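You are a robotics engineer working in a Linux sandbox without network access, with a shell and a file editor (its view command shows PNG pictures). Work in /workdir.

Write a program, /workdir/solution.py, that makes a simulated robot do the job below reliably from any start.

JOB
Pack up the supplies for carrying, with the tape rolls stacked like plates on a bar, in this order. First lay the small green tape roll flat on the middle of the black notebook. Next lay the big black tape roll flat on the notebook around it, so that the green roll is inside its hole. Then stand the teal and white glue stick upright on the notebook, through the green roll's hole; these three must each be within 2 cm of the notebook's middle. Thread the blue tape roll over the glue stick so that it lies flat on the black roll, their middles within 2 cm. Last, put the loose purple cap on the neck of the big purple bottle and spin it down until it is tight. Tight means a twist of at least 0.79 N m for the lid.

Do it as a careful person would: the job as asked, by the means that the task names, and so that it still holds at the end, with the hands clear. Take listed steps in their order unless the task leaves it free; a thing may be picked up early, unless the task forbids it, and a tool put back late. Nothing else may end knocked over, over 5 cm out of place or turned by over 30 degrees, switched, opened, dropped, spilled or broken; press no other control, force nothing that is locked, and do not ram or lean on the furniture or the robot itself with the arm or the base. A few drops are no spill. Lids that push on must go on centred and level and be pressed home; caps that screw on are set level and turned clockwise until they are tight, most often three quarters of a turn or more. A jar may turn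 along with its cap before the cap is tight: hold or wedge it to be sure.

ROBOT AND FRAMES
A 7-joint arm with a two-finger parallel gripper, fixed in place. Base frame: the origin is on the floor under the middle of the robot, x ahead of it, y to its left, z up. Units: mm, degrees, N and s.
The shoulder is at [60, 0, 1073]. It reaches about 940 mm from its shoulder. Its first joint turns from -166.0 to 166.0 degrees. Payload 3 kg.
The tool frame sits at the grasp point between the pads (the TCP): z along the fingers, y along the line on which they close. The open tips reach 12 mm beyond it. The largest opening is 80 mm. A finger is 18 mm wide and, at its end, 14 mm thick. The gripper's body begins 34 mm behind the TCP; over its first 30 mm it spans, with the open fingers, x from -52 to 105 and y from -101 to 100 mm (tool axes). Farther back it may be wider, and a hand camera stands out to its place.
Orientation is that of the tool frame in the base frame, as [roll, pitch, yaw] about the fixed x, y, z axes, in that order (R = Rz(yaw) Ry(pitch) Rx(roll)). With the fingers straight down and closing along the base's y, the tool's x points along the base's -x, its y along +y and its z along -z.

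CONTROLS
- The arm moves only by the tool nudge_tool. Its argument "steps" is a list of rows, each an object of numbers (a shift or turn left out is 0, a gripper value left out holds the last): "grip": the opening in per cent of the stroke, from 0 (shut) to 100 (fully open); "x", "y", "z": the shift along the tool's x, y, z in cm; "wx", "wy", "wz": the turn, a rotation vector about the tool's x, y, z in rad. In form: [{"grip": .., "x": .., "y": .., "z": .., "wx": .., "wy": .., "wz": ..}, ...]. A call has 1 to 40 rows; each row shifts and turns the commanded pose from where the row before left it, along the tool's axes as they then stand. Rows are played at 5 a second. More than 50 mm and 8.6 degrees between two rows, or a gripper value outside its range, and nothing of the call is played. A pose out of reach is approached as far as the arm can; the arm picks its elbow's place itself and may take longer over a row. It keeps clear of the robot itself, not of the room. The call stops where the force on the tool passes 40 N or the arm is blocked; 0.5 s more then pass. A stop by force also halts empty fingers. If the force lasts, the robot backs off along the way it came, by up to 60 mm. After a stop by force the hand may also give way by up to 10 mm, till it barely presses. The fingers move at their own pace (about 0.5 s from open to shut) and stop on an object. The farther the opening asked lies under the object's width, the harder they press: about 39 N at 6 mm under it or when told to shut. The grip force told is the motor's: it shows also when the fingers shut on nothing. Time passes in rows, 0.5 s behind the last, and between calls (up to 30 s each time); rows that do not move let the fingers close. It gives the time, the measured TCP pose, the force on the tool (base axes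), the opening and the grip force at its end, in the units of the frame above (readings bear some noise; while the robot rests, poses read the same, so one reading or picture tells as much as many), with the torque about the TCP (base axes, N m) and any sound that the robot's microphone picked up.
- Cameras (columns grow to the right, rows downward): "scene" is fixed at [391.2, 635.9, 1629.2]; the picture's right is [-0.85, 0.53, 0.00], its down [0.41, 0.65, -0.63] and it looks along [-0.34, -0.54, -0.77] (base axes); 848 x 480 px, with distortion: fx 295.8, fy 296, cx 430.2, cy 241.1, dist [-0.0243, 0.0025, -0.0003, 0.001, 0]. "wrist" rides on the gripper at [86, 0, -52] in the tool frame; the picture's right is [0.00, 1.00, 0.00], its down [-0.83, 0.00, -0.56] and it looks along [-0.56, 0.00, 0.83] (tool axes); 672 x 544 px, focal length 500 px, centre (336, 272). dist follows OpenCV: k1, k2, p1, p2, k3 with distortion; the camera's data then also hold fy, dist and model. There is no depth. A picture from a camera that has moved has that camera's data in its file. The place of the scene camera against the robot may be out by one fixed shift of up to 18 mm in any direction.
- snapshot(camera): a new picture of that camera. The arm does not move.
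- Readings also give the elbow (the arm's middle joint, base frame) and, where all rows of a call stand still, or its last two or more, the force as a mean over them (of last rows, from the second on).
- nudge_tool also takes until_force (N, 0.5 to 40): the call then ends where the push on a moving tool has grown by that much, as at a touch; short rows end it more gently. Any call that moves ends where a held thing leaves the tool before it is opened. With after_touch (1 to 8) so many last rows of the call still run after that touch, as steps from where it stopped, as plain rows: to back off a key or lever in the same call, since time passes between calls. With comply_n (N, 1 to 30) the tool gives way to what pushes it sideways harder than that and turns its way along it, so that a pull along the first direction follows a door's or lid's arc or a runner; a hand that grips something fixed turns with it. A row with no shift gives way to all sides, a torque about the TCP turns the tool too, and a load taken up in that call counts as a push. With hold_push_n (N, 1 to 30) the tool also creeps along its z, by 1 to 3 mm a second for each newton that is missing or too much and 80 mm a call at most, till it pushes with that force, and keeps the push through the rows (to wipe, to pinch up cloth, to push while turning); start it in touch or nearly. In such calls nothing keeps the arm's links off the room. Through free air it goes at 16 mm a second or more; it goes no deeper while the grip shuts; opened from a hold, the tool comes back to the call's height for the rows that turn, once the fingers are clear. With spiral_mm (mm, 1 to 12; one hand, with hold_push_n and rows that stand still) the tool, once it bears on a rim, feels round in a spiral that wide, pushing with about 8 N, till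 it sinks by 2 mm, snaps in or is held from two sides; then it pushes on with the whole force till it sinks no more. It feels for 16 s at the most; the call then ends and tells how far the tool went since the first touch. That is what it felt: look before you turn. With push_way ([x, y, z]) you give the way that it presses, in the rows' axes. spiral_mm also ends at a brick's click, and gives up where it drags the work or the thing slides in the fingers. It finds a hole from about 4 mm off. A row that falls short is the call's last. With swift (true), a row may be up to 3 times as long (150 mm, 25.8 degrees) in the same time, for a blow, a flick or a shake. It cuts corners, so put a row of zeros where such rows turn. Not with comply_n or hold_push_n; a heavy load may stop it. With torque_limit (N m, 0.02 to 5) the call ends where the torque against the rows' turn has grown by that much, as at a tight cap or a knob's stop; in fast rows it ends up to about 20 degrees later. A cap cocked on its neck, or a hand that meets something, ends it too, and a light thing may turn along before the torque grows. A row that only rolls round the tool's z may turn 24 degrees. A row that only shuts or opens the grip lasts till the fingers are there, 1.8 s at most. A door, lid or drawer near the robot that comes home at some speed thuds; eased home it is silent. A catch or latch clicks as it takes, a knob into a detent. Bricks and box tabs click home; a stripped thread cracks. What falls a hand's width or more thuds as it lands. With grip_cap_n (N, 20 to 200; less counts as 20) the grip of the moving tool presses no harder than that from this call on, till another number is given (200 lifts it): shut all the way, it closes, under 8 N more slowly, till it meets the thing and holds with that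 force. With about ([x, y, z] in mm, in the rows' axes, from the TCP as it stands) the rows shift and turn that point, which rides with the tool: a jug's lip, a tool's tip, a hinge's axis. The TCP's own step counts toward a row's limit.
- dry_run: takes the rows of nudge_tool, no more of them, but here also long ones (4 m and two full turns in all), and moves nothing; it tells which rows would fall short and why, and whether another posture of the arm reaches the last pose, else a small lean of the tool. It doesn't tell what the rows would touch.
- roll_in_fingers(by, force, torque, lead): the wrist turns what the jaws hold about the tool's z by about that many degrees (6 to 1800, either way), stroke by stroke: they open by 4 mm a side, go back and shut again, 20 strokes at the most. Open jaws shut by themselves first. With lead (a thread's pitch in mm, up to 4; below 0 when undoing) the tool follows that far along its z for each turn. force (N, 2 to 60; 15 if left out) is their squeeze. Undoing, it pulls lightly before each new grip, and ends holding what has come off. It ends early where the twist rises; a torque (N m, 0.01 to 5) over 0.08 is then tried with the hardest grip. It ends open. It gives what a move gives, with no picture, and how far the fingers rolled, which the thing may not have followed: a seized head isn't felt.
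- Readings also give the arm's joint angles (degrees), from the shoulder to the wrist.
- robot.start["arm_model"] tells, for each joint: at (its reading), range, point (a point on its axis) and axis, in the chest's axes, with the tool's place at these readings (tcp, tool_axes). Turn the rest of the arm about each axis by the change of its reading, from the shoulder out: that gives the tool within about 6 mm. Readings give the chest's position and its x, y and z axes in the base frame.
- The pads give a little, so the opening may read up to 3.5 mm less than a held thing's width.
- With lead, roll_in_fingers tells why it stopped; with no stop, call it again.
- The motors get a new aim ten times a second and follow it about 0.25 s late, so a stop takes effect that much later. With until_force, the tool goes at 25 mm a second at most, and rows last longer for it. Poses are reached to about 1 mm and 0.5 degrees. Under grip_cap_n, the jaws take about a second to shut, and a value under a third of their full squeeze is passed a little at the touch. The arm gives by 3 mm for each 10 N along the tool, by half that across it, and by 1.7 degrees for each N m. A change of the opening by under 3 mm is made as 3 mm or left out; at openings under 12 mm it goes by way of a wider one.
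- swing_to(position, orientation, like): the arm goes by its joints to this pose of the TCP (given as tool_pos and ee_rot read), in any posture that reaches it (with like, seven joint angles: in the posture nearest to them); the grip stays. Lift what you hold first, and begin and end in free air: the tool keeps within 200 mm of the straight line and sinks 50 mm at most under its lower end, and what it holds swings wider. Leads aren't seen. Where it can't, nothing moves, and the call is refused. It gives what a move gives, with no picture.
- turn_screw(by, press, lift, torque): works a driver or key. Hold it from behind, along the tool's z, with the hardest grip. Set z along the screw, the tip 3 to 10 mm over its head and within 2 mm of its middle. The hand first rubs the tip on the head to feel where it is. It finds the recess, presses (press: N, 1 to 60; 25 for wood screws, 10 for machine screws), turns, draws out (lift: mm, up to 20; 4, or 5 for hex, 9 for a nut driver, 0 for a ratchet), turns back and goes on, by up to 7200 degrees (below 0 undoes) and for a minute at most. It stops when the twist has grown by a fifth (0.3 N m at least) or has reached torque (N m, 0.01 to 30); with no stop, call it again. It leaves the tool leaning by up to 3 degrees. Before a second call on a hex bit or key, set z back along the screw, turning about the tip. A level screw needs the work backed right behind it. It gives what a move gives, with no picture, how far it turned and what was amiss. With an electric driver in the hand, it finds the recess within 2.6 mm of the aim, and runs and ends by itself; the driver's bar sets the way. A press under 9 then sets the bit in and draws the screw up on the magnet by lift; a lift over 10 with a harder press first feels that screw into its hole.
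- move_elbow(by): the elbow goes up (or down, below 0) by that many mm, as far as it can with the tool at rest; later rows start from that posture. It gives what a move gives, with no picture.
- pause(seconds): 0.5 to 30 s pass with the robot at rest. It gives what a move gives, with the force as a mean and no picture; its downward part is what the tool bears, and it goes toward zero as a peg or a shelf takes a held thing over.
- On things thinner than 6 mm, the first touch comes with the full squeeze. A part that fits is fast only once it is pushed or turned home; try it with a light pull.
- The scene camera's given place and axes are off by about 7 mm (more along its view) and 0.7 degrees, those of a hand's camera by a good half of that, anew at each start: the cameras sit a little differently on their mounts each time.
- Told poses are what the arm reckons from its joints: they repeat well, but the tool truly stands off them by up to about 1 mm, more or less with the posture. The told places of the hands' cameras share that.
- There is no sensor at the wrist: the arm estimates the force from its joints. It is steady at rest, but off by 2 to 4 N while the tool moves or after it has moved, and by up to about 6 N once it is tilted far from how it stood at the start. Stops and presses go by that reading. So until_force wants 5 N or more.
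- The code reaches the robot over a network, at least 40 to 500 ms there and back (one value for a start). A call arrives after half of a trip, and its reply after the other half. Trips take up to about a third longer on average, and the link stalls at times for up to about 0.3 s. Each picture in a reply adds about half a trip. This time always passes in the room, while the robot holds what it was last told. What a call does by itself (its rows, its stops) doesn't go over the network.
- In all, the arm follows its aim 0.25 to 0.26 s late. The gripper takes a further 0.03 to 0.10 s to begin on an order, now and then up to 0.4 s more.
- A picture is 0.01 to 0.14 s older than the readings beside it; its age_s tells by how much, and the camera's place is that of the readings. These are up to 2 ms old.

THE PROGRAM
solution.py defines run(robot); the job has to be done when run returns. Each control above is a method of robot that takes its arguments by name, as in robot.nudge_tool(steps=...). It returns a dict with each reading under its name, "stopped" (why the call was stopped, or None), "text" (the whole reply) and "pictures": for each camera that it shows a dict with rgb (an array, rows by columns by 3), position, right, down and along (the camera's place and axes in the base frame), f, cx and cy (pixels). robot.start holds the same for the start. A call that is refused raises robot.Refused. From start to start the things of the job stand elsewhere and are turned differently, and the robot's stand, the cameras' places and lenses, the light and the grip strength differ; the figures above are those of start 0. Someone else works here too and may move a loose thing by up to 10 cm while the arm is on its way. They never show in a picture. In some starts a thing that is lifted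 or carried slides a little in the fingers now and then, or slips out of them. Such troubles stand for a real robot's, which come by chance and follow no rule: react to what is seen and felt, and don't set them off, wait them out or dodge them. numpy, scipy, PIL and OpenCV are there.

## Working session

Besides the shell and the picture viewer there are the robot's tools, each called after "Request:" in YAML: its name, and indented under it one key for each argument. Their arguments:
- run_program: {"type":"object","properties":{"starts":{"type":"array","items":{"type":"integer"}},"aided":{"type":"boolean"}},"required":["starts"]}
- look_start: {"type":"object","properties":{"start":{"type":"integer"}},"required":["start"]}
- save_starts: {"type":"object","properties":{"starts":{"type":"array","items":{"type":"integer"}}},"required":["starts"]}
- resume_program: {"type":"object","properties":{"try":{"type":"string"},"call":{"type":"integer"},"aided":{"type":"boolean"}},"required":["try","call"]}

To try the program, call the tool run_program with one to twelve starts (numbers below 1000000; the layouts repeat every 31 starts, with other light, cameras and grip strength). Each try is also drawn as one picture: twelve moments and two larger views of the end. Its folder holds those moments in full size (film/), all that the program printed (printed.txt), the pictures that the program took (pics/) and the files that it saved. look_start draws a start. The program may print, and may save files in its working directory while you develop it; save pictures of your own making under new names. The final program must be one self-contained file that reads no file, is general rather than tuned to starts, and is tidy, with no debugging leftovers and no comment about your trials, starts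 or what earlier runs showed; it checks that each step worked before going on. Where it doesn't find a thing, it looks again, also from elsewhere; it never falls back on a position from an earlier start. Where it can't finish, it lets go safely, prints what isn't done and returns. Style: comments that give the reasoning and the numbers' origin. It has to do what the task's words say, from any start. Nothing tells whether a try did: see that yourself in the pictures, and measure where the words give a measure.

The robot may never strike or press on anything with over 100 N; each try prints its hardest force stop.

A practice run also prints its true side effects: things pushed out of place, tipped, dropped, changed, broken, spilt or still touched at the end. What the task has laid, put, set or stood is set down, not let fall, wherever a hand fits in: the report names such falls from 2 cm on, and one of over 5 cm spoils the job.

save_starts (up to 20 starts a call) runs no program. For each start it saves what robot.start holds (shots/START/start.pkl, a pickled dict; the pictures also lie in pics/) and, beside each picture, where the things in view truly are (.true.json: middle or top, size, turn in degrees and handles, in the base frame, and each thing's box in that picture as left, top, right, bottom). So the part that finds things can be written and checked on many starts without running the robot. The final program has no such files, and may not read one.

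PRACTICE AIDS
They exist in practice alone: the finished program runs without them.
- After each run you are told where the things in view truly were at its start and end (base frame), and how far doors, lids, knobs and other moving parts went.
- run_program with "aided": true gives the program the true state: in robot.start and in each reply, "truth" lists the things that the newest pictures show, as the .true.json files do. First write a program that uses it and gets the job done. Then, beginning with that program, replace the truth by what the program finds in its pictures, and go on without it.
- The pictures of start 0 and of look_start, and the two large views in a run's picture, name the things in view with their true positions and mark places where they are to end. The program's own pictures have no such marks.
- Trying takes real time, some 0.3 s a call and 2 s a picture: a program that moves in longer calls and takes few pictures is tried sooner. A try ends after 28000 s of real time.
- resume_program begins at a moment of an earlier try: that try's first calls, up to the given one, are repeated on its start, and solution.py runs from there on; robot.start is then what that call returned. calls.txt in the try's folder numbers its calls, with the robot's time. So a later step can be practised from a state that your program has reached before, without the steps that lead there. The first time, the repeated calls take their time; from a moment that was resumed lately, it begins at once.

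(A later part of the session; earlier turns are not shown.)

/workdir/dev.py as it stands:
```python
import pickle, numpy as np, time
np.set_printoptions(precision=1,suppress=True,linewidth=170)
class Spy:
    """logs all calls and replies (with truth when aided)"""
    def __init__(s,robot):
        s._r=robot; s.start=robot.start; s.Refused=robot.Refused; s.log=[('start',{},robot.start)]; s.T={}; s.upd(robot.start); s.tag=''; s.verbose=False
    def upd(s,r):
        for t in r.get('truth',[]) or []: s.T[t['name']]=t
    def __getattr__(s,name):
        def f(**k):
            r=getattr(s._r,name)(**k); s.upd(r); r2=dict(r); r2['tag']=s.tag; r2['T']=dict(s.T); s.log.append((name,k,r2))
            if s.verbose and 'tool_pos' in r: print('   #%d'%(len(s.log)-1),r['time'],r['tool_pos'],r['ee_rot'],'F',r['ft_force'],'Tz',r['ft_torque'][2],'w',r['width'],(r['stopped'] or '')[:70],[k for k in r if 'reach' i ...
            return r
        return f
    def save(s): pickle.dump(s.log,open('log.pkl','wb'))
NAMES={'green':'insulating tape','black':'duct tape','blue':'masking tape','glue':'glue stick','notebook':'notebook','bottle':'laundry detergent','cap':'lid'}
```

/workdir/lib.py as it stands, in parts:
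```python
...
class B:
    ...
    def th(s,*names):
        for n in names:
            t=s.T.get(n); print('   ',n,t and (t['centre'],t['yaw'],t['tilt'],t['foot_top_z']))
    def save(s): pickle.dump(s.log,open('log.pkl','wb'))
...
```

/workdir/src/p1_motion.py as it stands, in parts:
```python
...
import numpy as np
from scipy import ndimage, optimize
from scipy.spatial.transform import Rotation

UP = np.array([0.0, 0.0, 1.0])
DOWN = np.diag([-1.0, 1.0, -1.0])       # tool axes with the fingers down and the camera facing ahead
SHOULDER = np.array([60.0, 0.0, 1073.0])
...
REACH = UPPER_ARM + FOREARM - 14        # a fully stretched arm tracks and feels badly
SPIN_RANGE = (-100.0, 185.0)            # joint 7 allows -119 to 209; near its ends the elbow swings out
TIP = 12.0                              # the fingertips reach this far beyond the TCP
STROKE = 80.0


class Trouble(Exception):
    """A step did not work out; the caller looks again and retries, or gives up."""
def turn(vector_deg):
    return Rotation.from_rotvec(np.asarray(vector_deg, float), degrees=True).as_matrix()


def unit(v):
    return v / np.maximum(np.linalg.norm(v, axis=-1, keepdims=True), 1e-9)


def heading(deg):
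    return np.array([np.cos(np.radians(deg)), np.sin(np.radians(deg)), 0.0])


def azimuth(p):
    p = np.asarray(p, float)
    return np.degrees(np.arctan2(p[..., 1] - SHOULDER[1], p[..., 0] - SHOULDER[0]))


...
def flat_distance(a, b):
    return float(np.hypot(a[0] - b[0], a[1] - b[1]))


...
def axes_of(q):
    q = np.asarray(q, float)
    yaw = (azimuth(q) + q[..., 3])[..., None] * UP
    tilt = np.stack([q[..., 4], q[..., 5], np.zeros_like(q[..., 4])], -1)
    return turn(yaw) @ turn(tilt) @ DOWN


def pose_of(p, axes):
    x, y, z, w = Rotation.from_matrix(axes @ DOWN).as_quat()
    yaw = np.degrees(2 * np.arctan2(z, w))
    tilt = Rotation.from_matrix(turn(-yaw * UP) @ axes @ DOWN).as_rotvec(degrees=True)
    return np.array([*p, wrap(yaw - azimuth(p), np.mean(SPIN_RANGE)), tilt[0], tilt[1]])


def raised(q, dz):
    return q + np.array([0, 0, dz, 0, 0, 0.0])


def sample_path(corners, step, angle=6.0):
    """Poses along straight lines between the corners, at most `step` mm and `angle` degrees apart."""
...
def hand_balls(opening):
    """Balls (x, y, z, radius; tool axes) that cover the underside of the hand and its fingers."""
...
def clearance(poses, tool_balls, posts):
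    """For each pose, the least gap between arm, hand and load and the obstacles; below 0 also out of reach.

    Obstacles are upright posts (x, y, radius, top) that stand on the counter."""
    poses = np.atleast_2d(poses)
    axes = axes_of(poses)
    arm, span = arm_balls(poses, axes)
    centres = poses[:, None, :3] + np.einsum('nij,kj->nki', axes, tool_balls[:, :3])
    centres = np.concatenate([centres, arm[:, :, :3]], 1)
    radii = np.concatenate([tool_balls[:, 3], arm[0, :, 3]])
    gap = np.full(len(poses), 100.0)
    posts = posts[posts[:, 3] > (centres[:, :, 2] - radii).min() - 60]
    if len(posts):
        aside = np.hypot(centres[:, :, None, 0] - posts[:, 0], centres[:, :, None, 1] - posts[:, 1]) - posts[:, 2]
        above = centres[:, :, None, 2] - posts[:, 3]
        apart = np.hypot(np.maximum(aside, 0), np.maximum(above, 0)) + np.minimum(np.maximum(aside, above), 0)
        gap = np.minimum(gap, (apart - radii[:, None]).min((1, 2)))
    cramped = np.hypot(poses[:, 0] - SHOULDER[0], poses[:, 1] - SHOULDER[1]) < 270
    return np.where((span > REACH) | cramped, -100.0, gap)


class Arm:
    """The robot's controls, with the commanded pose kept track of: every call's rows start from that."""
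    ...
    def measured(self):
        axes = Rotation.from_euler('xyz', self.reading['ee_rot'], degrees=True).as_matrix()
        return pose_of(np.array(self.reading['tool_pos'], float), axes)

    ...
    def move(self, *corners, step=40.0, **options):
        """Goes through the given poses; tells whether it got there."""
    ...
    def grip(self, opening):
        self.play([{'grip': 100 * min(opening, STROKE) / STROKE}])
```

View /workdir/v/sc0.png

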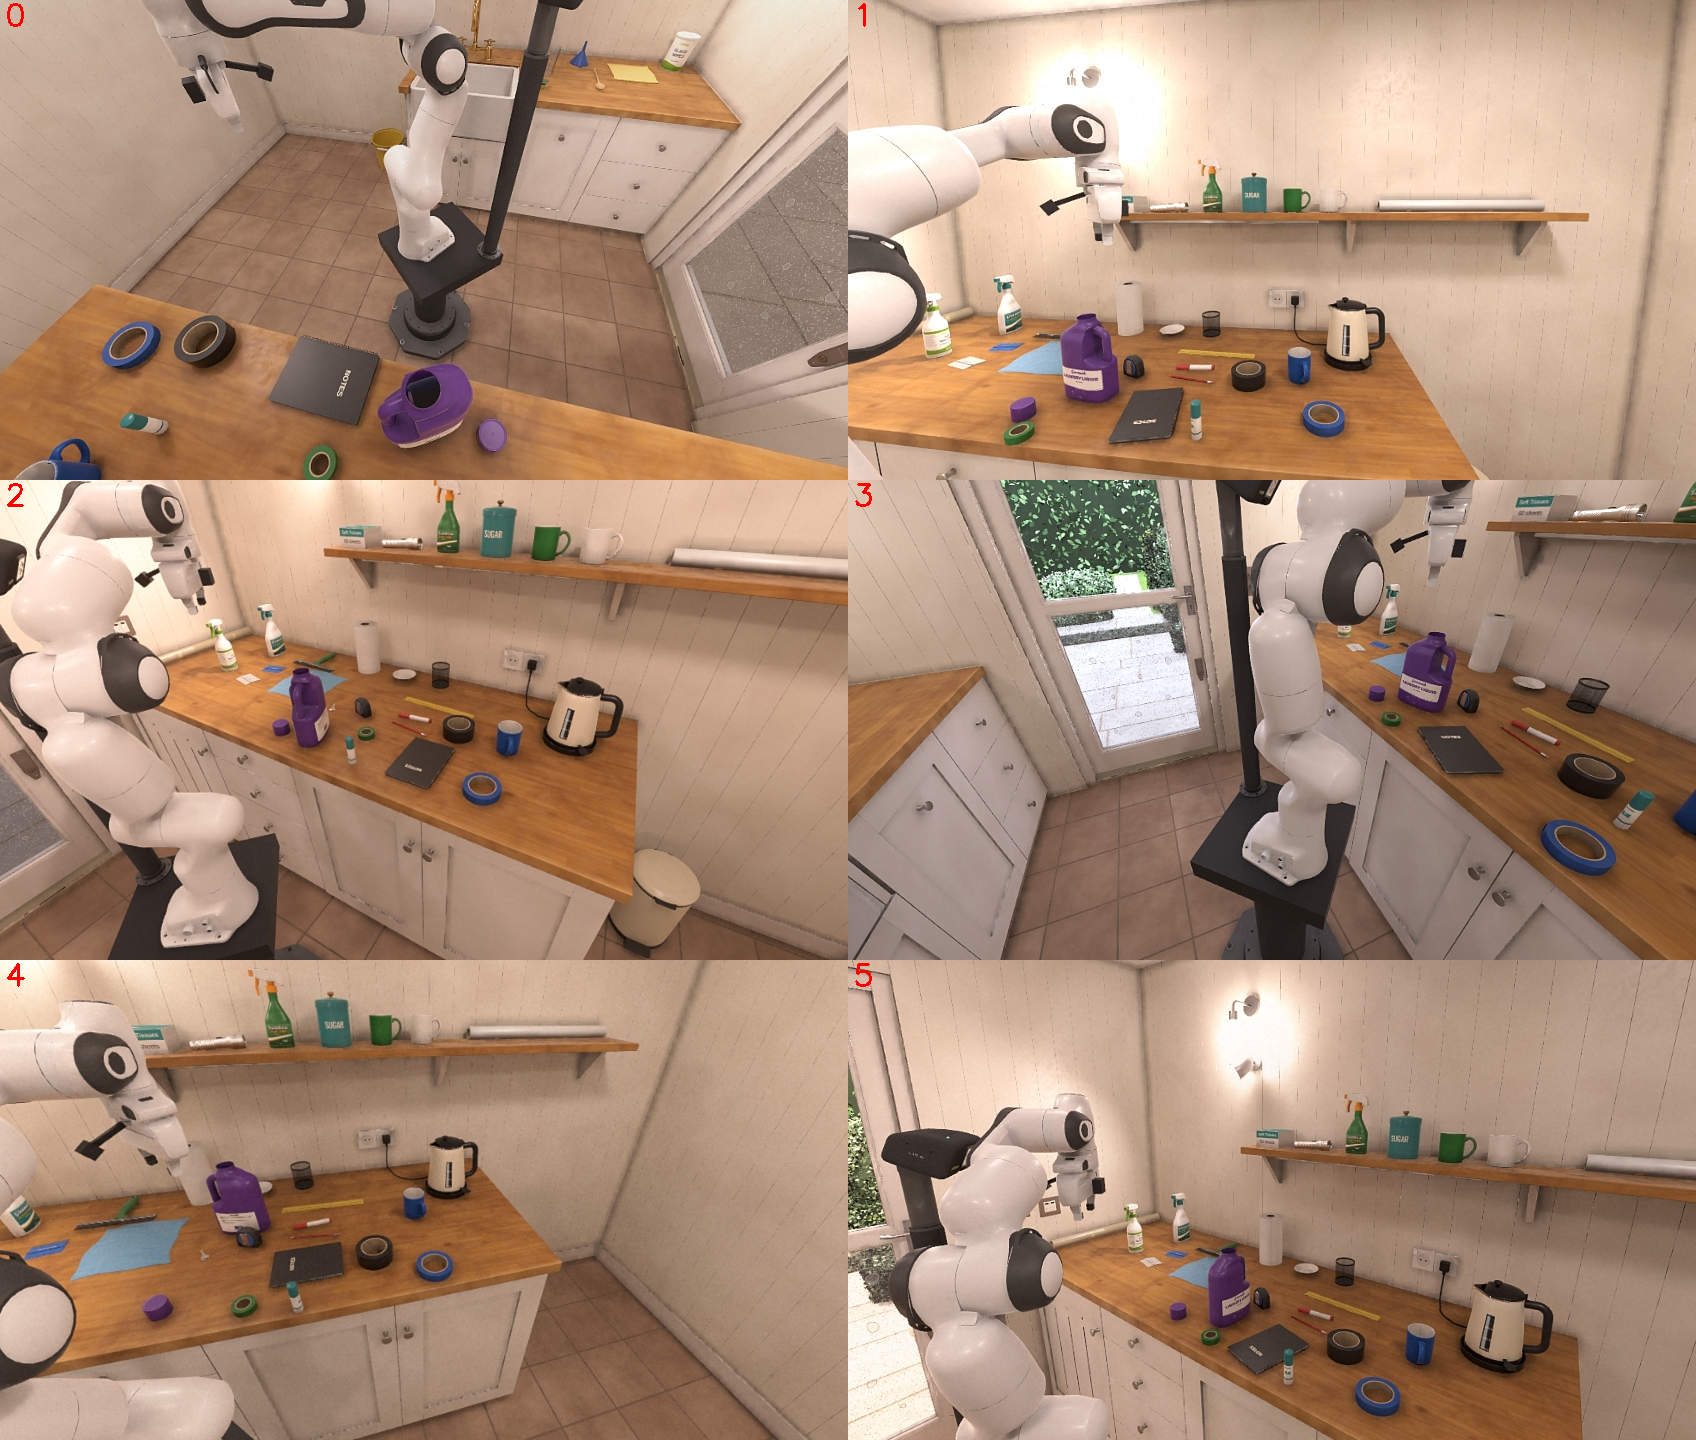

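```bash
cd /workdir && python - <<'E'
s=open('src/p1_motion.py').read()
s=s.replace("from scipy import ndimage, optimize\n","from scipy import ndimage\nfrom scipy.sparse.csgraph import dijkstra\n")
s=s.replace('''    cramped = np.hypot(poses[:, 0] - SHOULDER[0], poses[:, 1] - SHOULDER[1]) < 270
    return np.where((span > REACH) | cramped, -100.0, gap)
''','''    room = np.hypot(poses[:, 0] - SHOULDER[0], poses[:, 1] - SHOULDER[1]) - 270   # nearer, the arm folds up
    return np.minimum(gap, MARGIN + 3 * np.minimum(REACH - span, room))


def plan(start, goal, tool_balls, posts, toll):
    """The corners of a short and low way between two poses; `toll` prices each mm by where it lies.

    Random poses near the straight way make a road map, whose edges are checked only as they are needed."""
    dice = np.random.default_rng(0)
    for count, spread in ((120, 1.0), (300, 2.0)):
        nodes = start + np.clip(dice.uniform(-0.4, 1.4, (count, 1)), 0, 1) * (goal - start)
        nodes += spread * dice.uniform(0, 1, (count, 1)) * dice.normal(size=(count, 6)) * [110, 110, 0, 70, 0, 8]
        nodes[:, 2] += spread * 220 * dice.uniform(0, 1, count) ** 2
        nodes[:, 3] = np.clip(nodes[:, 3], *SPIN_RANGE)
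        nodes = np.vstack([nodes] + [raised(end, dz) for end in (start, goal) for dz in (25, 60, 110, 170, 240)])
        nodes = np.vstack([start, goal, nodes[clearance(nodes, tool_balls, posts) >= MARGIN]])
        # An end that lies close to something may be left or reached, but never by coming closer still.
        needed = np.minimum(clearance(nodes, tool_balls, posts), MARGIN) - 1
        price = toll(nodes)
        lengths = np.linalg.norm((nodes[:, None] - nodes) * [1, 1, 1, 1.5, 3, 3], axis=2)
        costs = lengths * (price[:, None] + price) / 2 + 30
        checked = set()
        for _ in range(600):
            before = dijkstra(costs, indices=0, return_predecessors=True)[1]
            if before[1] < 0:
                break
            way = [1]
            while way[0] != 0:
                way.insert(0, before[way[0]])
            for i, j in set(zip(way, way[1:])) - checked:
                checked.add((i, j))
                gaps = clearance(sample_path([nodes[i], nodes[j]], 15, 8), tool_balls, posts)
                if gaps.min() < min(needed[i], needed[j]):
                    costs[i, j] = costs[j, i] = np.inf
            if np.isfinite(costs[way[:-1], way[1:]]).all():
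                return nodes[way[1:]]
    raise Trouble('there is no free way for the arm')
''')
s=s.replace("STROKE = 80.0\n","STROKE = 80.0\nMARGIN = 15.0                           # mm kept from everything on the way\n")
s=s.replace("and the obstacles; below 0 also out of reach.","and the obstacles; it shrinks near the arm's limits too.")
open('src/p1_motion.py','w').write(s)
E
cat > solution.py <<'E'
import sys; sys.path.insert(0,'/workdir')
from dev import *
exec(open('/workdir/src/p1_motion.py').read())
def run(robot):
    robot=Spy(robot); arm=Arm(robot)
    def snap(tag): robot.tag=tag; robot.snapshot(camera='wrist')
    def tr(k):
        t=robot.T[NAMES[k]]; return np.array(t['centre']),t
    def tell(tag,k):
        c,t=tr(k); q=arm.measured(); print(tag,k,'t',arm.reading['time'],c,'tilt',t['tilt'],'in tool',axes_of(q).T@(c-q[:3]),'w',arm.width,'Fz',arm.reading['ft_force'][2],'z',round(q[2],1),(arm.reading['stopped'] or '')[:60])
    try:
        for a in (95,70,45,20,-5,-30,-55) if azimuth(arm.aim)>15 else (-55,-30,-5,20,45,70,95):
            p=SHOULDER+390*heading(a); arm.move(np.array([p[0],p[1],1380,0,0,3])); snap('survey')
        az=[azimuth(tr(k)[0]) for k in NAMES if NAMES[k] in robot.T]; A=np.linspace(min(az),max(az),4)
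        for a in (A if a<0 else A[::-1]):
            p=SHOULDER+550*heading(a); arm.move(np.array([p[0],p[1],1330,0,0,0])); snap('far')
        def posts(skip=()):
            P=[(0,0,5000,895)]
            for k,r in (('green',31),('black',58),('blue',56),('glue',13),('cap',29)):
                if k not in skip and NAMES[k] in robot.T: c,t=tr(k); P.append((c[0],c[1],r,t['foot_top_z'][1]))
            c,t=tr('bottle'); h=heading(t['yaw'])
            P+=[(*(c+h*d)[:2],48,1145) for d in (-38,0,38)]+[(c[0],c[1],32,1193)]
            return np.array(P)
        def best(cands,balls,P,h):
            cands=np.array(cands)
            g=np.min([clearance(raised(cands,dz),balls,P[1:] if dz==0 else P) for dz in (0,h/3,2*h/3,h)],0)
            g=np.minimum(g,clearance(cands,balls[balls[:,2]<-30],P)-5)
            sc=np.minimum(g,30)-abs(cands[:,3])*.03-abs(cands[:,4])*1.0-abs(cands[:,5])*.4
            i=int(np.argmax(sc)); print('  pick',cands[i],round(g[i],1)); return cands[i]
        def travel(b,balls,P):
            t=time.time(); c=plan(arm.aim,b,balls,P,lambda n:1+np.maximum(n[:,2]-1000,0)/200); print('  way',len(c),'top',c[:,2].max().round(),'%.1fs'%(time.time()-t))
            if not arm.move(*c,step=35): print('STOP',arm.reading['text'][:300])
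        for k,off,dz,op,wall,hp in (('green',0,-4,80,62,0),('black',47.7,-8,42,19.5,0),('glue',0,-17,60,25,0),('blue',47,-2,40,18,48),):
            for it in range(4):
                c,t=tr(k); top=t['foot_top_z'][1]; cands=[]
                for spin in range(-90,181,15):
                    for side in ((-1,1) if off else (0,)):
                        for pitch in range(-28,29,4):
                            ax=turn((azimuth(c)+spin)*UP)@turn([0,pitch,0])@DOWN
                            y=unit(ax[:,1]*[1,1,0]); cands.append(pose_of(np.array([*(c-side*off*y)[:2],top+dz]),ax))
                g=best(cands,hand_balls(op),posts([k]),75)
                travel(raised(g,75),hand_balls(80),posts()); arm.grip(op); snap('look '+k); tell('look',k)
                arm.move(raised(g,40)); snap('look '+k); tell('look',k)
                if np.linalg.norm(tr(k)[0]-c)<2: break
                arm.move(raised(g,75))
            arm.move(raised(g,25)); arm.move(g,step=5,until_force=8); arm.grip(0); tell('gripped',k)
            arm.move(raised(g,20),step=10); snap('held '+k); tell('lifted',k)
            arm.move(raised(g,60),step=25); tell('up',k)
            if arm.width<5: print('LOST',k); robot.pause(seconds=3); snap('lost'); tell('lost',k); robot.snapshot(camera='scene'); break
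            q=arm.measured(); inhand=axes_of(q).T@(tr(k)[0]-q[:3]); size=tr(k)[1]['size']; dn=axes_of(q).T@-UP
            load=np.array([[*inhand,size[0]/2 if k!='glue' else 13]]+([[*(inhand+36*dn),13]] if k=='glue' else []))
            if off: load=np.array([[*(inhand+45*axes_of(q).T@heading(a)+dn*(size[2]/2-13)),13] for a in range(0,360,30)])
            balls=np.vstack([hand_balls(wall),load])
            tk={'green':'notebook','black':'green','glue':'green','blue':'glue'}[k]
            for it in range(3):
                goal=tr(tk)[0].copy(); goal[2]=923+hp+size[2]/2
                cands=[]
                for spin in range(-90,181,15):
                    ax=turn((azimuth(goal)+spin)*UP)@turn([0,g[5],0])@DOWN
                    p=goal-ax@inhand
                    if k=='blue': p-=9*np.sign(inhand[1])*ax[:,1]
                    cands.append(pose_of(p,ax))
                done=['green','black','glue','blue']; done=done[:done.index(k)+1]
                h=70
                d=best(cands,balls,posts(done),h)
                v=raised(d,h if k!='green' else 150)
                if off:
                    v[:3]+=axes_of(d)[:,1]*95*np.sign(inhand[1])
                    if clearance(v,balls,posts([k]))[0]<10: v=raised(d,h); v[:2]-=axes_of(d)[:2,0]*70
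                    if clearance(v,balls,posts([k]))[0]<10: v=raised(d,h)
                travel(v,balls,posts([k])); snap('over '+k); tell('over',k)
                travel(raised(d,h),balls,posts([k]))
                if flat_distance(tr(tk)[0],goal)<2: break
                print('MOVED',tk)
            if arm.width<5: print('LOST',k); robot.pause(seconds=3); snap('lost'); tell('lost',k); robot.snapshot(camera='scene'); break
            q=arm.measured(); d[:2]+= (axes_of(q)@inhand-(tr(k)[0]-q[:3]))[:2]
            arm.move(d*1+[0,0,h,0,0,0]); arm.move(raised(d,25),step=15); snap('near '+k); tell('near',k)
            arm.move(raised(d,-5),step=4,until_force=6); tell('touch',k)
            arm.grip(wall+(6 if k=='blue' else 14)); tell('open',k)
            arm.move(raised(arm.aim,40),step=12); arm.move(raised(arm.aim,60)); snap('after '+k); tell('after',k)
        arm.grip(80)
        c=tr('bottle')[0]
        cands=[np.array([*(c-pull*heading(azimuth(c)))[:2],1265,0,0,p]) for pull in (0,30,60) for p in (0,-8,-16,-24)]
        g=cands[int(np.argmax(np.minimum(clearance(np.array(cands),hand_balls(80),posts()),20)))]
        travel(g,hand_balls(80),posts()); snap('look bottle'); tell('look','bottle')
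        if 'lid' in robot.T:
            c=tr('cap')[0]; g=best([np.array([c[0],c[1],934,s,0,p]) for s in range(-90,181,15) for p in range(-28,29,4)],hand_balls(80),posts(['cap']),75)
            travel(raised(g,75),hand_balls(80),posts()); snap('look cap'); tell('look','cap')
            arm.move(raised(g,40)); snap('look cap'); tell('look','cap')
            if flat_distance(tr('cap')[0],c)<2:
                arm.move(g,step=5,until_force=8); arm.grip(0); arm.move(raised(g,40),step=10); snap('held cap'); tell('held','cap')
                arm.move(raised(g,3),step=5,until_force=6); arm.move(g,step=3,until_force=6); arm.grip(80); arm.move(raised(g,75))
    finally:
        robot.save()
E
```

```text
(no output)
```

Request:
run_program:
  starts: [6,19,0]
  aided: true

```text
start 6: the program ran to its end; ended at 181 s after 131 calls; force stops 0; side effects: none; picture: runs/018_start6/film.png
truly, at the start (base frame, mm): insulating tape middle [260.0, 397.0, 919.0], turned -143.0 degrees; notebook middle [509.0, 368.0, 916.0], turned 45.0 degrees; duct tape middle [808.0, 97.0, 934.0], turned 58.0 degrees; glue stick middle [473.0, 185.0, 958.0], turned 127.0 degrees; masking tape middle [605.0, 133.0, 922.0], turned -135.0 degrees; laundry detergent middle [363.0, 499.0, 1051.0], turned -150.0 degrees; lid middle [177.0, 573.0, 930.0], turned 45.0 degrees
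truly, at the end (base frame, mm): notebook middle [509.0, 368.0, 916.0], turned 45.0 degrees; duct tape middle [509.0, 368.0, 947.0], turned 176.0 degrees; glue stick middle [509.0, 368.0, 971.0], turned 142.0 degrees; masking tape middle [500.0, 367.0, 983.0], turned -49.0 degrees; laundry detergent middle [363.0, 499.0, 1051.0], turned -150.0 degrees; lid middle [175.0, 573.0, 930.0], turned 44.0 degrees; tape measure middle [481.0, 608.0, 943.0], turned 115.0 degrees; tool drawer middle [158.0, 783.0, 760.0], slid to 0.0 (shut 0.0, open 420.0); microfibre cloth middle [275.0, 945.0, 911.0], its own corners [[292.0, 747.0, 912.0], [462.0, 945.0, 911.0], [265.0, 1123.0, 911.0], [95.0, 926.0, 911.0]], 100% lying open
truly, parts that move: tool drawer slides from 0 (shut) to 420 (open) mm: 0 at the start, 0 to 0 on the way, 0 at the end; kettle switch turns from 0 (shut) to 14 (open) degrees: 0 at the start, 0 to 0 on the way, 0 at the end; kettle lid turns from 0 (shut) to 82 (open) degrees: -0 at the start, -0 to -0 on the way, -0 at the end; tape drawer slides from 0 (shut) to 420 (open) mm: 0 at the start, 0 to 0 on the way, 0 at the end
n tool [ 0.  -0.2 31.9] w 23.7 Fz 0.1 z 990.9 
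lifted glue t 115.6 [473. 185. 978.] tilt 1 in tool [ 0.9 -0.3 33.1] w 23.7 Fz 0.7 z 1011.1 
up glue t 117.3 [ 473.  185. 1019.] tilt 1 in tool [ 0.3  0.2 32.2] w 23.7 Fz 0.9 z 1051.2 
  pick [ 509.3  368.  1003.7    0.     0.     0. ] 34.1
  way 1 top 1074.0 0.0s
over glue t 119.3 [ 509.  368. 1041.] tilt 1 in tool [ 0.8 -0.1 33.2] w 23.7 Fz -0.3 z 1074.2 
  way 1 top 1074.0 0.0s
near glue t 123.2 [509. 369. 997.] tilt 1 in tool [ 0.1  0.4 32.4] w 23.7 Fz 1.8 z 1029.4 
touch glue t 126.3 [509. 368. 972.] tilt 1 in tool [ 0.4 -0.1 32.2] w 23.7 Fz 2.7 z 1004.2 stopped in row 8: the force on the tool changed by as much a
open glue t 127.3 [509. 368. 971.] tilt 0 in tool [ 0.4 -0.2 33.1] w 38.9 Fz 1.9 z 1004.1 
after glue t 130.1 [509. 368. 971.] tilt 0 in tool [  0.2  -0.9 133.3] w 38.9 Fz 0.2 z 1104.3 
  pick [593.9 178.7 933.   -4.8   0.    0. ] 42.1
  way 1 top 1008.0 0.0s
look blue t 134.0 [605. 133. 922.] tilt 0 in tool [  0.1 -47.4  85.2] w 38.9 Fz 0.0 z 1007.2 
look blue t 135.5 [605. 133. 922.] tilt 0 in tool [  0.7 -46.9  50.4] w 38.9 Fz 0.0 z 972.4 
gripped blue t 140.0 [605. 134. 923.] tilt 0 in tool [  0.3 -46.4   9.4] w 18.5 Fz 1.2 z 932.3 
lifted blue t 141.2 [605. 134. 943.] tilt 0 in tool [ -0.1 -46.3   8.8] w 18.5 Fz -1.3 z 951.8 
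up blue t 142.9 [604. 135. 983.] tilt 0 in tool [  0.2 -45.7  10. ] w 18.5 Fz -0.7 z 993.1 
  pick [455.  359.3 993.5  57.    0.    0. ] 31.0
  way 1 top 1064.0 0.0s
over blue t 146.5 [ 595.  379. 1053.] tilt 0 in tool [ -0.9 -46.   10.6] w 18.5 Fz 0.1 z 1063.6 
  way 1 top 1064.0 0.0s
near blue t 150.9 [ 500.  367. 1008.] tilt 0 in tool [ -0.4 -46.2   9.5] w 18.5 Fz 0.2 z 1017.5 
touch blue t 153.9 [500. 367. 984.] tilt 0 in tool [ -0.4 -45.8   9.2] w 18.7 Fz 1.4 z 993.2 stopped in row 8: the force on the tool changed by as much a
open blue t 155.4 [500. 367. 983.] tilt 0 in tool [  0.  -45.9  10.2] w 23.5 Fz 1.4 z 993.2 
after blue t 158.2 [500. 367. 983.] tilt 0 in tool [ -0.1 -46.8 110.8] w 23.5 Fz -0.7 z 1093.8 
  way 2 top 1265.0 0.0s
look bottle t 163.1 [ 363.  499. 1051.] tilt 0 in tool [ -1.8  -0.6 213. ] w 80.0 Fz 1.5 z 1264.0 
  pick [177. 573. 934.  15.   0.   0.] 35.2
  way 2 top 1193.0 0.0s
look cap t 167.1 [177. 573. 930.] tilt 0 in tool [-3.  -2.1 78.5] w 80.0 Fz 0.4 z 1008.5 
look cap t 168.6 [177. 573. 930.] tilt 0 in tool [-1.9 -1.2 43.5] w 80.0 Fz 0.1 z 973.5 
held cap t 174.8 [175. 573. 970.] tilt 0 in tool [-2.1  0.1  2.8] w 56.5 Fz -0.9 z 972.8

start 19: the program ran to its end; ended at 123 s after 117 calls; force stops 0; side effects: masking tape was let fall 3 cm into its place; picture: runs/018_start19/film.png
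truly, at the start (base frame, mm): insulating tape middle [274.0, 514.0, 919.0], turned -124.0 degrees; notebook middle [571.0, 346.0, 916.0], turned 30.0 degrees; duct tape middle [855.0, 363.0, 934.0], turned -149.0 degrees; glue stick middle [430.0, 290.0, 958.0], turned -68.0 degrees; masking tape middle [750.0, 63.0, 922.0], turned -36.0 degrees; laundry detergent middle [238.0, 745.0, 1051.0], turned -34.0 degrees
truly, at the end (base frame, mm): notebook middle [571.0, 346.0, 916.0], turned 30.0 degrees; duct tape middle [570.0, 346.0, 947.0], turned -126.0 degrees; glue stick middle [570.0, 345.0, 971.0], turned -72.0 degrees; masking tape middle [758.0, 58.0, 922.0], turned -72.0 degrees; laundry detergent middle [238.0, 745.0, 1051.0], turned -34.0 degrees; lid middle [212.0, 609.0, 930.0], turned 45.0 degrees; door key middle [404.0, 732.0, 911.0], turned 75.0 degrees; tape measure middle [516.0, 644.0, 943.0], turned 115.0 degrees; tool drawer middle [194.0, 818.0, 760.0], slid to 0.0 (shut 0.0, open 420.0); microfibre cloth middle [311.0, 980.0, 911.0], its own corners [[328.0, 783.0, 912.0], [497.0, 980.0, 911.0], [300.0, 1158.0, 911.0], [130.0, 961.0, 911.0]], 100% lying open
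truly, parts that move: tool drawer slides from 0 (shut) to 420 (open) mm: 0 at the start, 0 to 0 on the way, 0 at the end; kettle lid turns from 0 (shut) to 82 (open) degrees: -0 at the start, -0 to -0 on the way, -0 at the end; kettle switch turns from 0 (shut) to 14 (open) degrees: 0 at the start, 0 to 0 on the way, 0 at the end; tape drawer slides from 0 (shut) to 420 (open) mm: 0 at the start, 0 to 0 on the way, 0 at the end
1 14.3] w 33.3 Fz -0.3 z 962.5 
after black t 69.2 [570. 346. 947.] tilt 0 in tool [ 53.   47.2 102.7] w 33.3 Fz -1.0 z 1062.4 
  pick [430. 290. 990.   0.   0.   0.] 63.6
  way 1 top 1065.0 0.0s
look glue t 72.1 [430. 290. 958.] tilt 0 in tool [  1.1   0.2 106.5] w 60.3 Fz -1.0 z 1064.5 
look glue t 72.9 [430. 290. 958.] tilt 0 in tool [ 0.7  0.1 71.4] w 60.3 Fz 2.4 z 1029.4 
gripped glue t 76.8 [430. 290. 959.] tilt 0 in tool [ 0.3  0.2 30.4] w 23.8 Fz 0.6 z 989.4 
lifted glue t 77.8 [429. 290. 979.] tilt 0 in tool [ 1.   0.7 30.4] w 23.8 Fz -0.8 z 1009.4 
up glue t 78.8 [ 429.  290. 1019.] tilt 0 in tool [ 0.7  0.4 30.3] w 23.8 Fz -0.1 z 1049.3 
  pick [ 570.8  345.1 1001.8    0.     0.     0. ] 50.8
  way 2 top 1072.0 0.0s
over glue t 80.3 [ 570.  345. 1040.] tilt 0 in tool [ 0.6  0.8 31.6] w 23.8 Fz 0.3 z 1071.6 
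  way 1 top 1072.0 0.0s
near glue t 83.2 [570. 345. 996.] tilt 0 in tool [ 0.5  0.7 30.7] w 23.8 Fz -0.4 z 1026.7 
touch glue t 85.5 [570. 345. 972.] tilt 0 in tool [ 0.6  0.1 30.3] w 23.8 Fz 1.4 z 1002.3 stopped in row 8: the force on the tool changed by as much a
open glue t 86.4 [570. 345. 971.] tilt 0 in tool [ 0.6  0.1 31.3] w 38.9 Fz 0.7 z 1002.3 
after glue t 88.8 [570. 345. 971.] tilt 0 in tool [  0.3  -0.6 131.1] w 38.9 Fz 0.2 z 1102.1 
  pick [745.7 109.8 933.   -3.9   0.    0. ] 51.0
  way 1 top 1008.0 0.0s
look blue t 92.1 [750.  63. 922.] tilt 0 in tool [ -0.3 -46.   87.2] w 38.9 Fz 0.2 z 1008.9 
look blue t 93.1 [750.  63. 922.] tilt 0 in tool [ -0.3 -46.2  52.1] w 38.9 Fz 0.3 z 973.8 
gripped blue t 96.5 [748.  63. 923.] tilt 0 in tool [  1.8 -46.5  10.7] w 15.7 Fz 1.0 z 933.4 
lifted blue t 97.4 [749.  64. 943.] tilt 0 in tool [  1.3 -45.6  11. ] w 15.7 Fz -1.7 z 953.7 
up blue t 98.7 [758.  57. 927.] tilt 5 in tool [ -7.4 -53.2  67.1] w 0.0 Fz 0.7 z 993.9 stopped in row 2: the held thing left the tool; the commande
LOST blue
lost blue t 98.7 [758.  58. 922.] tilt 0 in tool [ -7.5 -52.2  72.1] w 0.0 Fz 0.7 z 993.9 stopped in row 2: the held thing left the tool; the commande
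  way 1 top 1265.0 0.0s
look bottle t 109.2 [ 238.  745. 1051.] tilt 0 in tool [ 86.6   1.3 195.3] w 79.8 Fz -0.6 z 1264.6 
  pick [212. 608. 934. -15.   0.  -8.] 31.1
  way 2 top 1089.0 0.0s
look cap t 111.9 [212. 608. 930.] tilt 0 in tool [11.1 -0.3 78.1] w 79.8 Fz 1.0 z 1008.9 
look cap t 112.8 [212. 608. 930.] tilt 0 in tool [ 6.3 -0.3 43.9] w 79.8 Fz 1.3 z 974.3 
held cap t 117.8 [212. 608. 971.] tilt 0 in tool [ 0.6 -0.3  2.4] w 57.4 Fz -1.5 z 973.5

start 0: the program ran to its end; ended at 136 s after 131 calls; force stops 0; side effects: none; picture: runs/018_start0/film.png
truly, at the start (base frame, mm): insulating tape middle [561.0, 507.0, 919.0], turned 53.0 degrees; notebook middle [494.0, 353.0, 916.0], turned 45.0 degrees; duct tape middle [720.0, 127.0, 934.0], turned -78.0 degrees; glue stick middle [837.0, 267.0, 958.0], turned 46.0 degrees; masking tape middle [889.0, 30.0, 922.0], turned -123.0 degrees; laundry detergent middle [342.0, 543.0, 1051.0], turned -14.0 degrees
truly, at the end (base frame, mm): insulating tape middle [493.0, 353.0, 932.0], turned 106.0 degrees; notebook middle [494.0, 353.0, 916.0], turned 45.0 degrees; duct tape middle [494.0, 353.0, 947.0], turned -19.0 degrees; glue stick middle [493.0, 353.0, 971.0], turned 66.0 degrees; masking tape middle [498.0, 346.0, 983.0], turned -63.0 degrees; laundry detergent middle [342.0, 543.0, 1051.0], turned -14.0 degrees; lid middle [249.0, 644.0, 930.0], turned 46.0 degrees
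truly, parts that move: kettle switch turns from 0 (shut) to 14 (open) degrees: 0 at the start, 0 to 0 on the way, 0 at the end
 491.5  352.6 1003.2   -0.1   -0.   -16. ] 50.8
  way 1 top 1073.0 0.0s
over glue t 79.3 [ 492.  353. 1041.] tilt 0 in tool [ 7.8 -0.3 31.3] w 23.7 Fz -2.2 z 1073.2 
  way 1 top 1073.0 0.0s
near glue t 82.0 [492. 353. 997.] tilt 0 in tool [ 8.1  0.1 30.7] w 23.7 Fz -1.9 z 1028.7 
touch glue t 84.3 [493. 353. 972.] tilt 0 in tool [ 7.6 -0.2 30.6] w 23.7 Fz -1.2 z 1003.5 stopped in row 8: the force on the tool changed by as much a
open glue t 85.1 [493. 353. 971.] tilt 0 in tool [ 7.9 -0.2 31.5] w 38.7 Fz -2.1 z 1003.4 
after glue t 87.4 [493. 353. 971.] tilt 0 in tool [ 36.    0.2 127.8] w 38.7 Fz -0.3 z 1103.8 
  pick [849.2   5.  933.  -58.3   0.   -8. ] 32.4
  way 1 top 1008.0 0.0s
look blue t 92.7 [889.  30. 922.] tilt 0 in tool [11.2 46.4 84.1] w 38.7 Fz -2.6 z 1006.8 
look blue t 93.5 [872.  59. 923.] tilt 0 in tool [38.7 46.9 44.3] w 38.7 Fz -0.8 z 972.2 
  pick [822.6  69.3 933.  -27.    0.    0. ] 51.0
  way 1 top 1008.0 0.0s
look blue t 97.4 [840. 113. 922.] tilt 0 in tool [-0.4 46.6 84.7] w 38.7 Fz -0.6 z 1006.6 
look blue t 98.4 [840. 113. 922.] tilt 0 in tool [-0.9 45.9 49.9] w 38.7 Fz -1.3 z 971.7 
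gripped blue t 101.7 [840. 112. 923.] tilt 0 in tool [-1.  45.6  9.1] w 16.5 Fz -1.0 z 931.9 
lifted blue t 102.7 [840. 112. 943.] tilt 0 in tool [-1.2 45.7  9.3] w 16.5 Fz -5.5 z 952.2 
up blue t 103.8 [840. 113. 982.] tilt 0 in tool [-1.  45.9 10. ] w 16.2 Fz -3.0 z 991.9 
  pick [526.9 309.8 993.5   5.6   0.    0. ] 95.0
  way 2 top 1063.0 0.0s
over blue t 108.2 [ 433.  415. 1054.] tilt 0 in tool [-1.7 45.6 10. ] w 16.5 Fz -1.7 z 1063.8 
  way 1 top 1063.0 0.0s
near blue t 111.4 [ 499.  346. 1008.] tilt 0 in tool [-1.2 45.5  9.4] w 16.2 Fz -1.9 z 1017.4 
touch blue t 113.7 [498. 346. 983.] tilt 0 in tool [-1.3 46.3  9.7] w 16.2 Fz -1.7 z 992.6 stopped in row 8: the force on the tool changed by as much a
open blue t 114.7 [498. 346. 983.] tilt 0 in tool [-1.2 46.2  9.6] w 24.3 Fz -2.1 z 992.5 
after blue t 117.0 [498. 346. 983.] tilt 0 in tool [ -1.1  46.4 110.2] w 24.3 Fz -1.7 z 1093.1 
  way 2 top 1265.0 0.0s
look bottle t 120.8 [ 342.  543. 1051.] tilt 0 in tool [  1.9   1.5 214.1] w 79.5 Fz -0.2 z 1265.1 
  pick [247. 643. 934.   0.   0.  28.] 3.0
  way 2 top 1181.0 0.1s
look cap t 124.7 [247. 643. 930.] tilt 0 in tool [-37.1   1.2  71.2] w 79.5 Fz -0.9 z 1010.3 
look cap t 125.5 [247. 643. 930.] tilt 0 in tool [-20.6   1.2  40.3] w 79.5 Fz -0.8 z 975.3 
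held cap t 130.6 [248. 643. 969.] tilt 0 in tool [-1.8  0.1  4.9] w 56.4 Fz -0.6 z 974.2
```

```bash
cd /workdir && grep -v "^  way" runs/018_start19/printed.txt | head -48 | cut -c1-170; python - <<'E'
import pickle
L=pickle.load(open('runs/018_start19/log.pkl','rb'))
for i,(n,k,r) in enumerate(L):
    if r.get('stopped') and 'left' in r['stopped']: print(i,r['text'][:900]); print(L[i-2][2]['text'][:600])
E
```

```text
  pick [274. 514. 925.  45.   0.   0.] 30.3
look green t 27.7 [274. 514. 919.] tilt 0 in tool [-0.6 -0.9 80.8] w 80.0 Fz 2.0 z 999.8 
look green t 28.5 [274. 514. 919.] tilt 0 in tool [-0.7  0.2 46. ] w 80.0 Fz 1.8 z 965.0 
gripped green t 32.5 [274. 514. 920.] tilt 0 in tool [-0.3 -0.3  4.5] w 60.9 Fz 1.0 z 924.5 
lifted green t 33.5 [273. 514. 940.] tilt 0 in tool [-0.6  0.3  4.6] w 60.9 Fz -1.1 z 944.6 
up green t 34.5 [274. 514. 980.] tilt 0 in tool [-0.6 -0.3  4.9] w 60.9 Fz 1.4 z 984.9 
  pick [570.4 345.7 937.4  15.    0.    0. ] 29.8
over green t 37.3 [ 570.  346. 1081.] tilt 0 in tool [-0.1  0.1  5.6] w 60.9 Fz 0.6 z 1086.6 
near green t 40.5 [571. 345. 957.] tilt 0 in tool [-0.3 -0.1  4.9] w 60.9 Fz 0.4 z 961.9 
touch green t 42.9 [570. 345. 933.] tilt 0 in tool [-0.1  0.2  4.6] w 60.9 Fz 0.3 z 937.6 stopped in row 8: the force on the tool changed by as much a
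open green t 43.9 [570. 345. 932.] tilt 0 in tool [-0.1  0.2  5.6] w 76.0 Fz -0.2 z 937.6 
after green t 46.2 [570. 345. 932.] tilt 0 in tool [  0.4   0.4 105.4] w 76.0 Fz -0.9 z 1037.4 
  pick [862.9 316.  950.  -11.9  -0.  -28. ] 34.8
look black t 50.4 [855. 363. 934.] tilt 0 in tool [42.6 48.9 79.4] w 42.0 Fz 1.0 z 1024.1 
look black t 51.4 [855. 363. 934.] tilt 0 in tool [26.4 49.2 48.8] w 42.0 Fz 0.9 z 989.5 
gripped black t 55.2 [856. 361. 934.] tilt 0 in tool [ 7.2 46.6 14.3] w 19.4 Fz -0.1 z 949.9 
lifted black t 56.2 [857. 361. 953.] tilt 0 in tool [ 6.7 46.8 14.9] w 19.4 Fz -2.8 z 969.4 
up black t 57.3 [857. 360. 994.] tilt 0 in tool [ 6.9 46.4 13.7] w 19.1 Fz -2.6 z 1009.3 
  pick [595.7 306.4 962.4   4.3  -0.  -28. ] 33.7
over black t 59.8 [ 512.  420. 1017.] tilt 0 in tool [ 6.7 47.5 14.3] w 19.4 Fz -3.3 z 1032.6 
near black t 63.4 [570. 345. 971.] tilt 0 in tool [ 6.9 46.5 14.3] w 19.4 Fz -1.8 z 986.8 
touch black t 65.8 [570. 346. 947.] tilt 0 in tool [ 6.5 47.1 14.4] w 19.4 Fz -0.4 z 962.6 stopped in row 8: the force on the tool changed by as much a
open black t 66.8 [570. 346. 947.] tilt 0 in tool [ 6.5 47.1 14.3] w 33.3 Fz -0.3 z 962.5 
after black t 69.2 [570. 346. 947.] tilt 0 in tool [ 53.   47.2 102.7] w 33.3 Fz -1.0 z 1062.4 
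  pick [430. 290. 990.   0.   0.   0.] 63.6
look glue t 72.1 [430. 290. 958.] tilt 0 in tool [  1.1   0.2 106.5] w 60.3 Fz -1.0 z 1064.5 
look glue t 72.9 [430. 290. 958.] tilt 0 in tool [ 0.7  0.1 71.4] w 60.3 Fz 2.4 z 1029.4 
gripped glue t 76.8 [430. 290. 959.] tilt 0 in tool [ 0.3  0.2 30.4] w 23.8 Fz 0.6 z 989.4 
lifted glue t 77.8 [429. 290. 979.] tilt 0 in tool [ 1.   0.7 30.4] w 23.8 Fz -0.8 z 1009.4 
up glue t 78.8 [ 429.  290. 1019.] tilt 0 in tool [ 0.7  0.4 30.3] w 23.8 Fz -0.1 z 1049.3 
  pick [ 570.8  345.1 1001.8    0.     0.     0. ] 50.8
over glue t 80.3 [ 570.  345. 1040.] tilt 0 in tool [ 0.6  0.8 31.6] w 23.8 Fz 0.3 z 1071.6 
near glue t 83.2 [570. 345. 996.] tilt 0 in tool [ 0.5  0.7 30.7] w 23.8 Fz -0.4 z 1026.7 
touch glue t 85.5 [570. 345. 972.] tilt 0 in tool [ 0.6  0.1 30.3] w 23.8 Fz 1.4 z 1002.3 stopped in row 8: the force on the tool changed by as much a
open glue t 86.4 [570. 345. 971.] tilt 0 in tool [ 0.6  0.1 31.3] w 38.9 Fz 0.7 z 1002.3 
after glue t 88.8 [570. 345. 971.] tilt 0 in tool [  0.3  -0.6 131.1] w 38.9 Fz 0.2 z 1102.1 
  pick [745.7 109.8 933.   -3.9   0.    0. ] 51.0
look blue t 92.1 [750.  63. 922.] tilt 0 in tool [ -0.3 -46.   87.2] w 38.9 Fz 0.2 z 1008.9 
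look blue t 93.1 [750.  63. 922.] tilt 0 in tool [ -0.3 -46.2  52.1] w 38.9 Fz 0.3 z 973.8 
gripped blue t 96.5 [748.  63. 923.] tilt 0 in tool [  1.8 -46.5  10.7] w 15.7 Fz 1.0 z 933.4 
lifted blue t 97.4 [749.  64. 943.] tilt 0 in tool [  1.3 -45.6  11. ] w 15.7 Fz -1.7 z 953.7 
up blue t 98.7 [758.  57. 927.] tilt 5 in tool [ -7.4 -53.2  67.1] w 0.0 Fz 0.7 z 993.9 stopped in row 2: the held thing left the tool; the commande
LOST blue
lost blue t 98.7 [758.  58. 922.] tilt 0 in tool [ -7.5 -52.2  72.1] w 0.0 Fz 0.7 z 993.9 stopped in row 2: the held thing left the tool; the commande
look bottle t 109.2 [ 238.  745. 1051.] tilt 0 in tool [ 86.6   1.3 195.3] w 79.8 Fz -0.6 z 1264.6 
  pick [212. 608. 934. -15.   0.  -8.] 31.1
look cap t 111.9 [212. 608. 930.] tilt 0 in tool [11.1 -0.3 78.1] w 79.8 Fz 1.0 z 1008.9 
look cap t 112.8 [212. 608. 930.] tilt 0 in tool [ 6.3 -0.3 43.9] w 79.8 Fz 1.3 z 974.3 
99 time: 98.7
tool_pos: [745.6, 109.5, 993.9]
ee_rot: [-179.8, 0.1, -174.7]
ft_force: [-0.7, -1.0, 0.7]
ft_torque: [0.06, -0.04, -0.13]
width: 0.0
gripper_force: 33.9
joint angles: [54.9, 49.6, -64.7, 85.6, 45.6, 73.9, -19.9]
elbow: [272.1, 173.2, 1250.9]
joints allow a turn about the tool's z of: [140.0, -200.0]
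chest position: [-0.1, -0.0, 1073.0]
chest axes: [[1.0, 0.0, 0.0], [0.0, 1.0, 0.0], [0.0, 0.0, 1.0]]
stopped in row 2: the held thing left the tool; the commanded pose is now the measured one
time: 97.4
tool_pos: [746.0, 109.6, 953.7]
ee_rot: [-179.6, -0.1, -174.6]
ft_force: [-0.3, -1.0, -1.7]
ft_torque: [0.09, 0.05, -0.23]
width: 15.7
gripper_force: 43.7
joint angles: [54.0, 51.7, -61.9, 87.2, 47.0, 70.2, -20.8]
elbow: [278.9, 176.8, 1237.8]
joints allow a turn about the tool's z of: [140.0, -200.0]
chest position: [-0.1, -0.0, 1073.0]
chest axes: [[1.0, 0.0, 0.0], [0.0, 1.0, 0.0], [0.0, 0.0, 1.0]]
```

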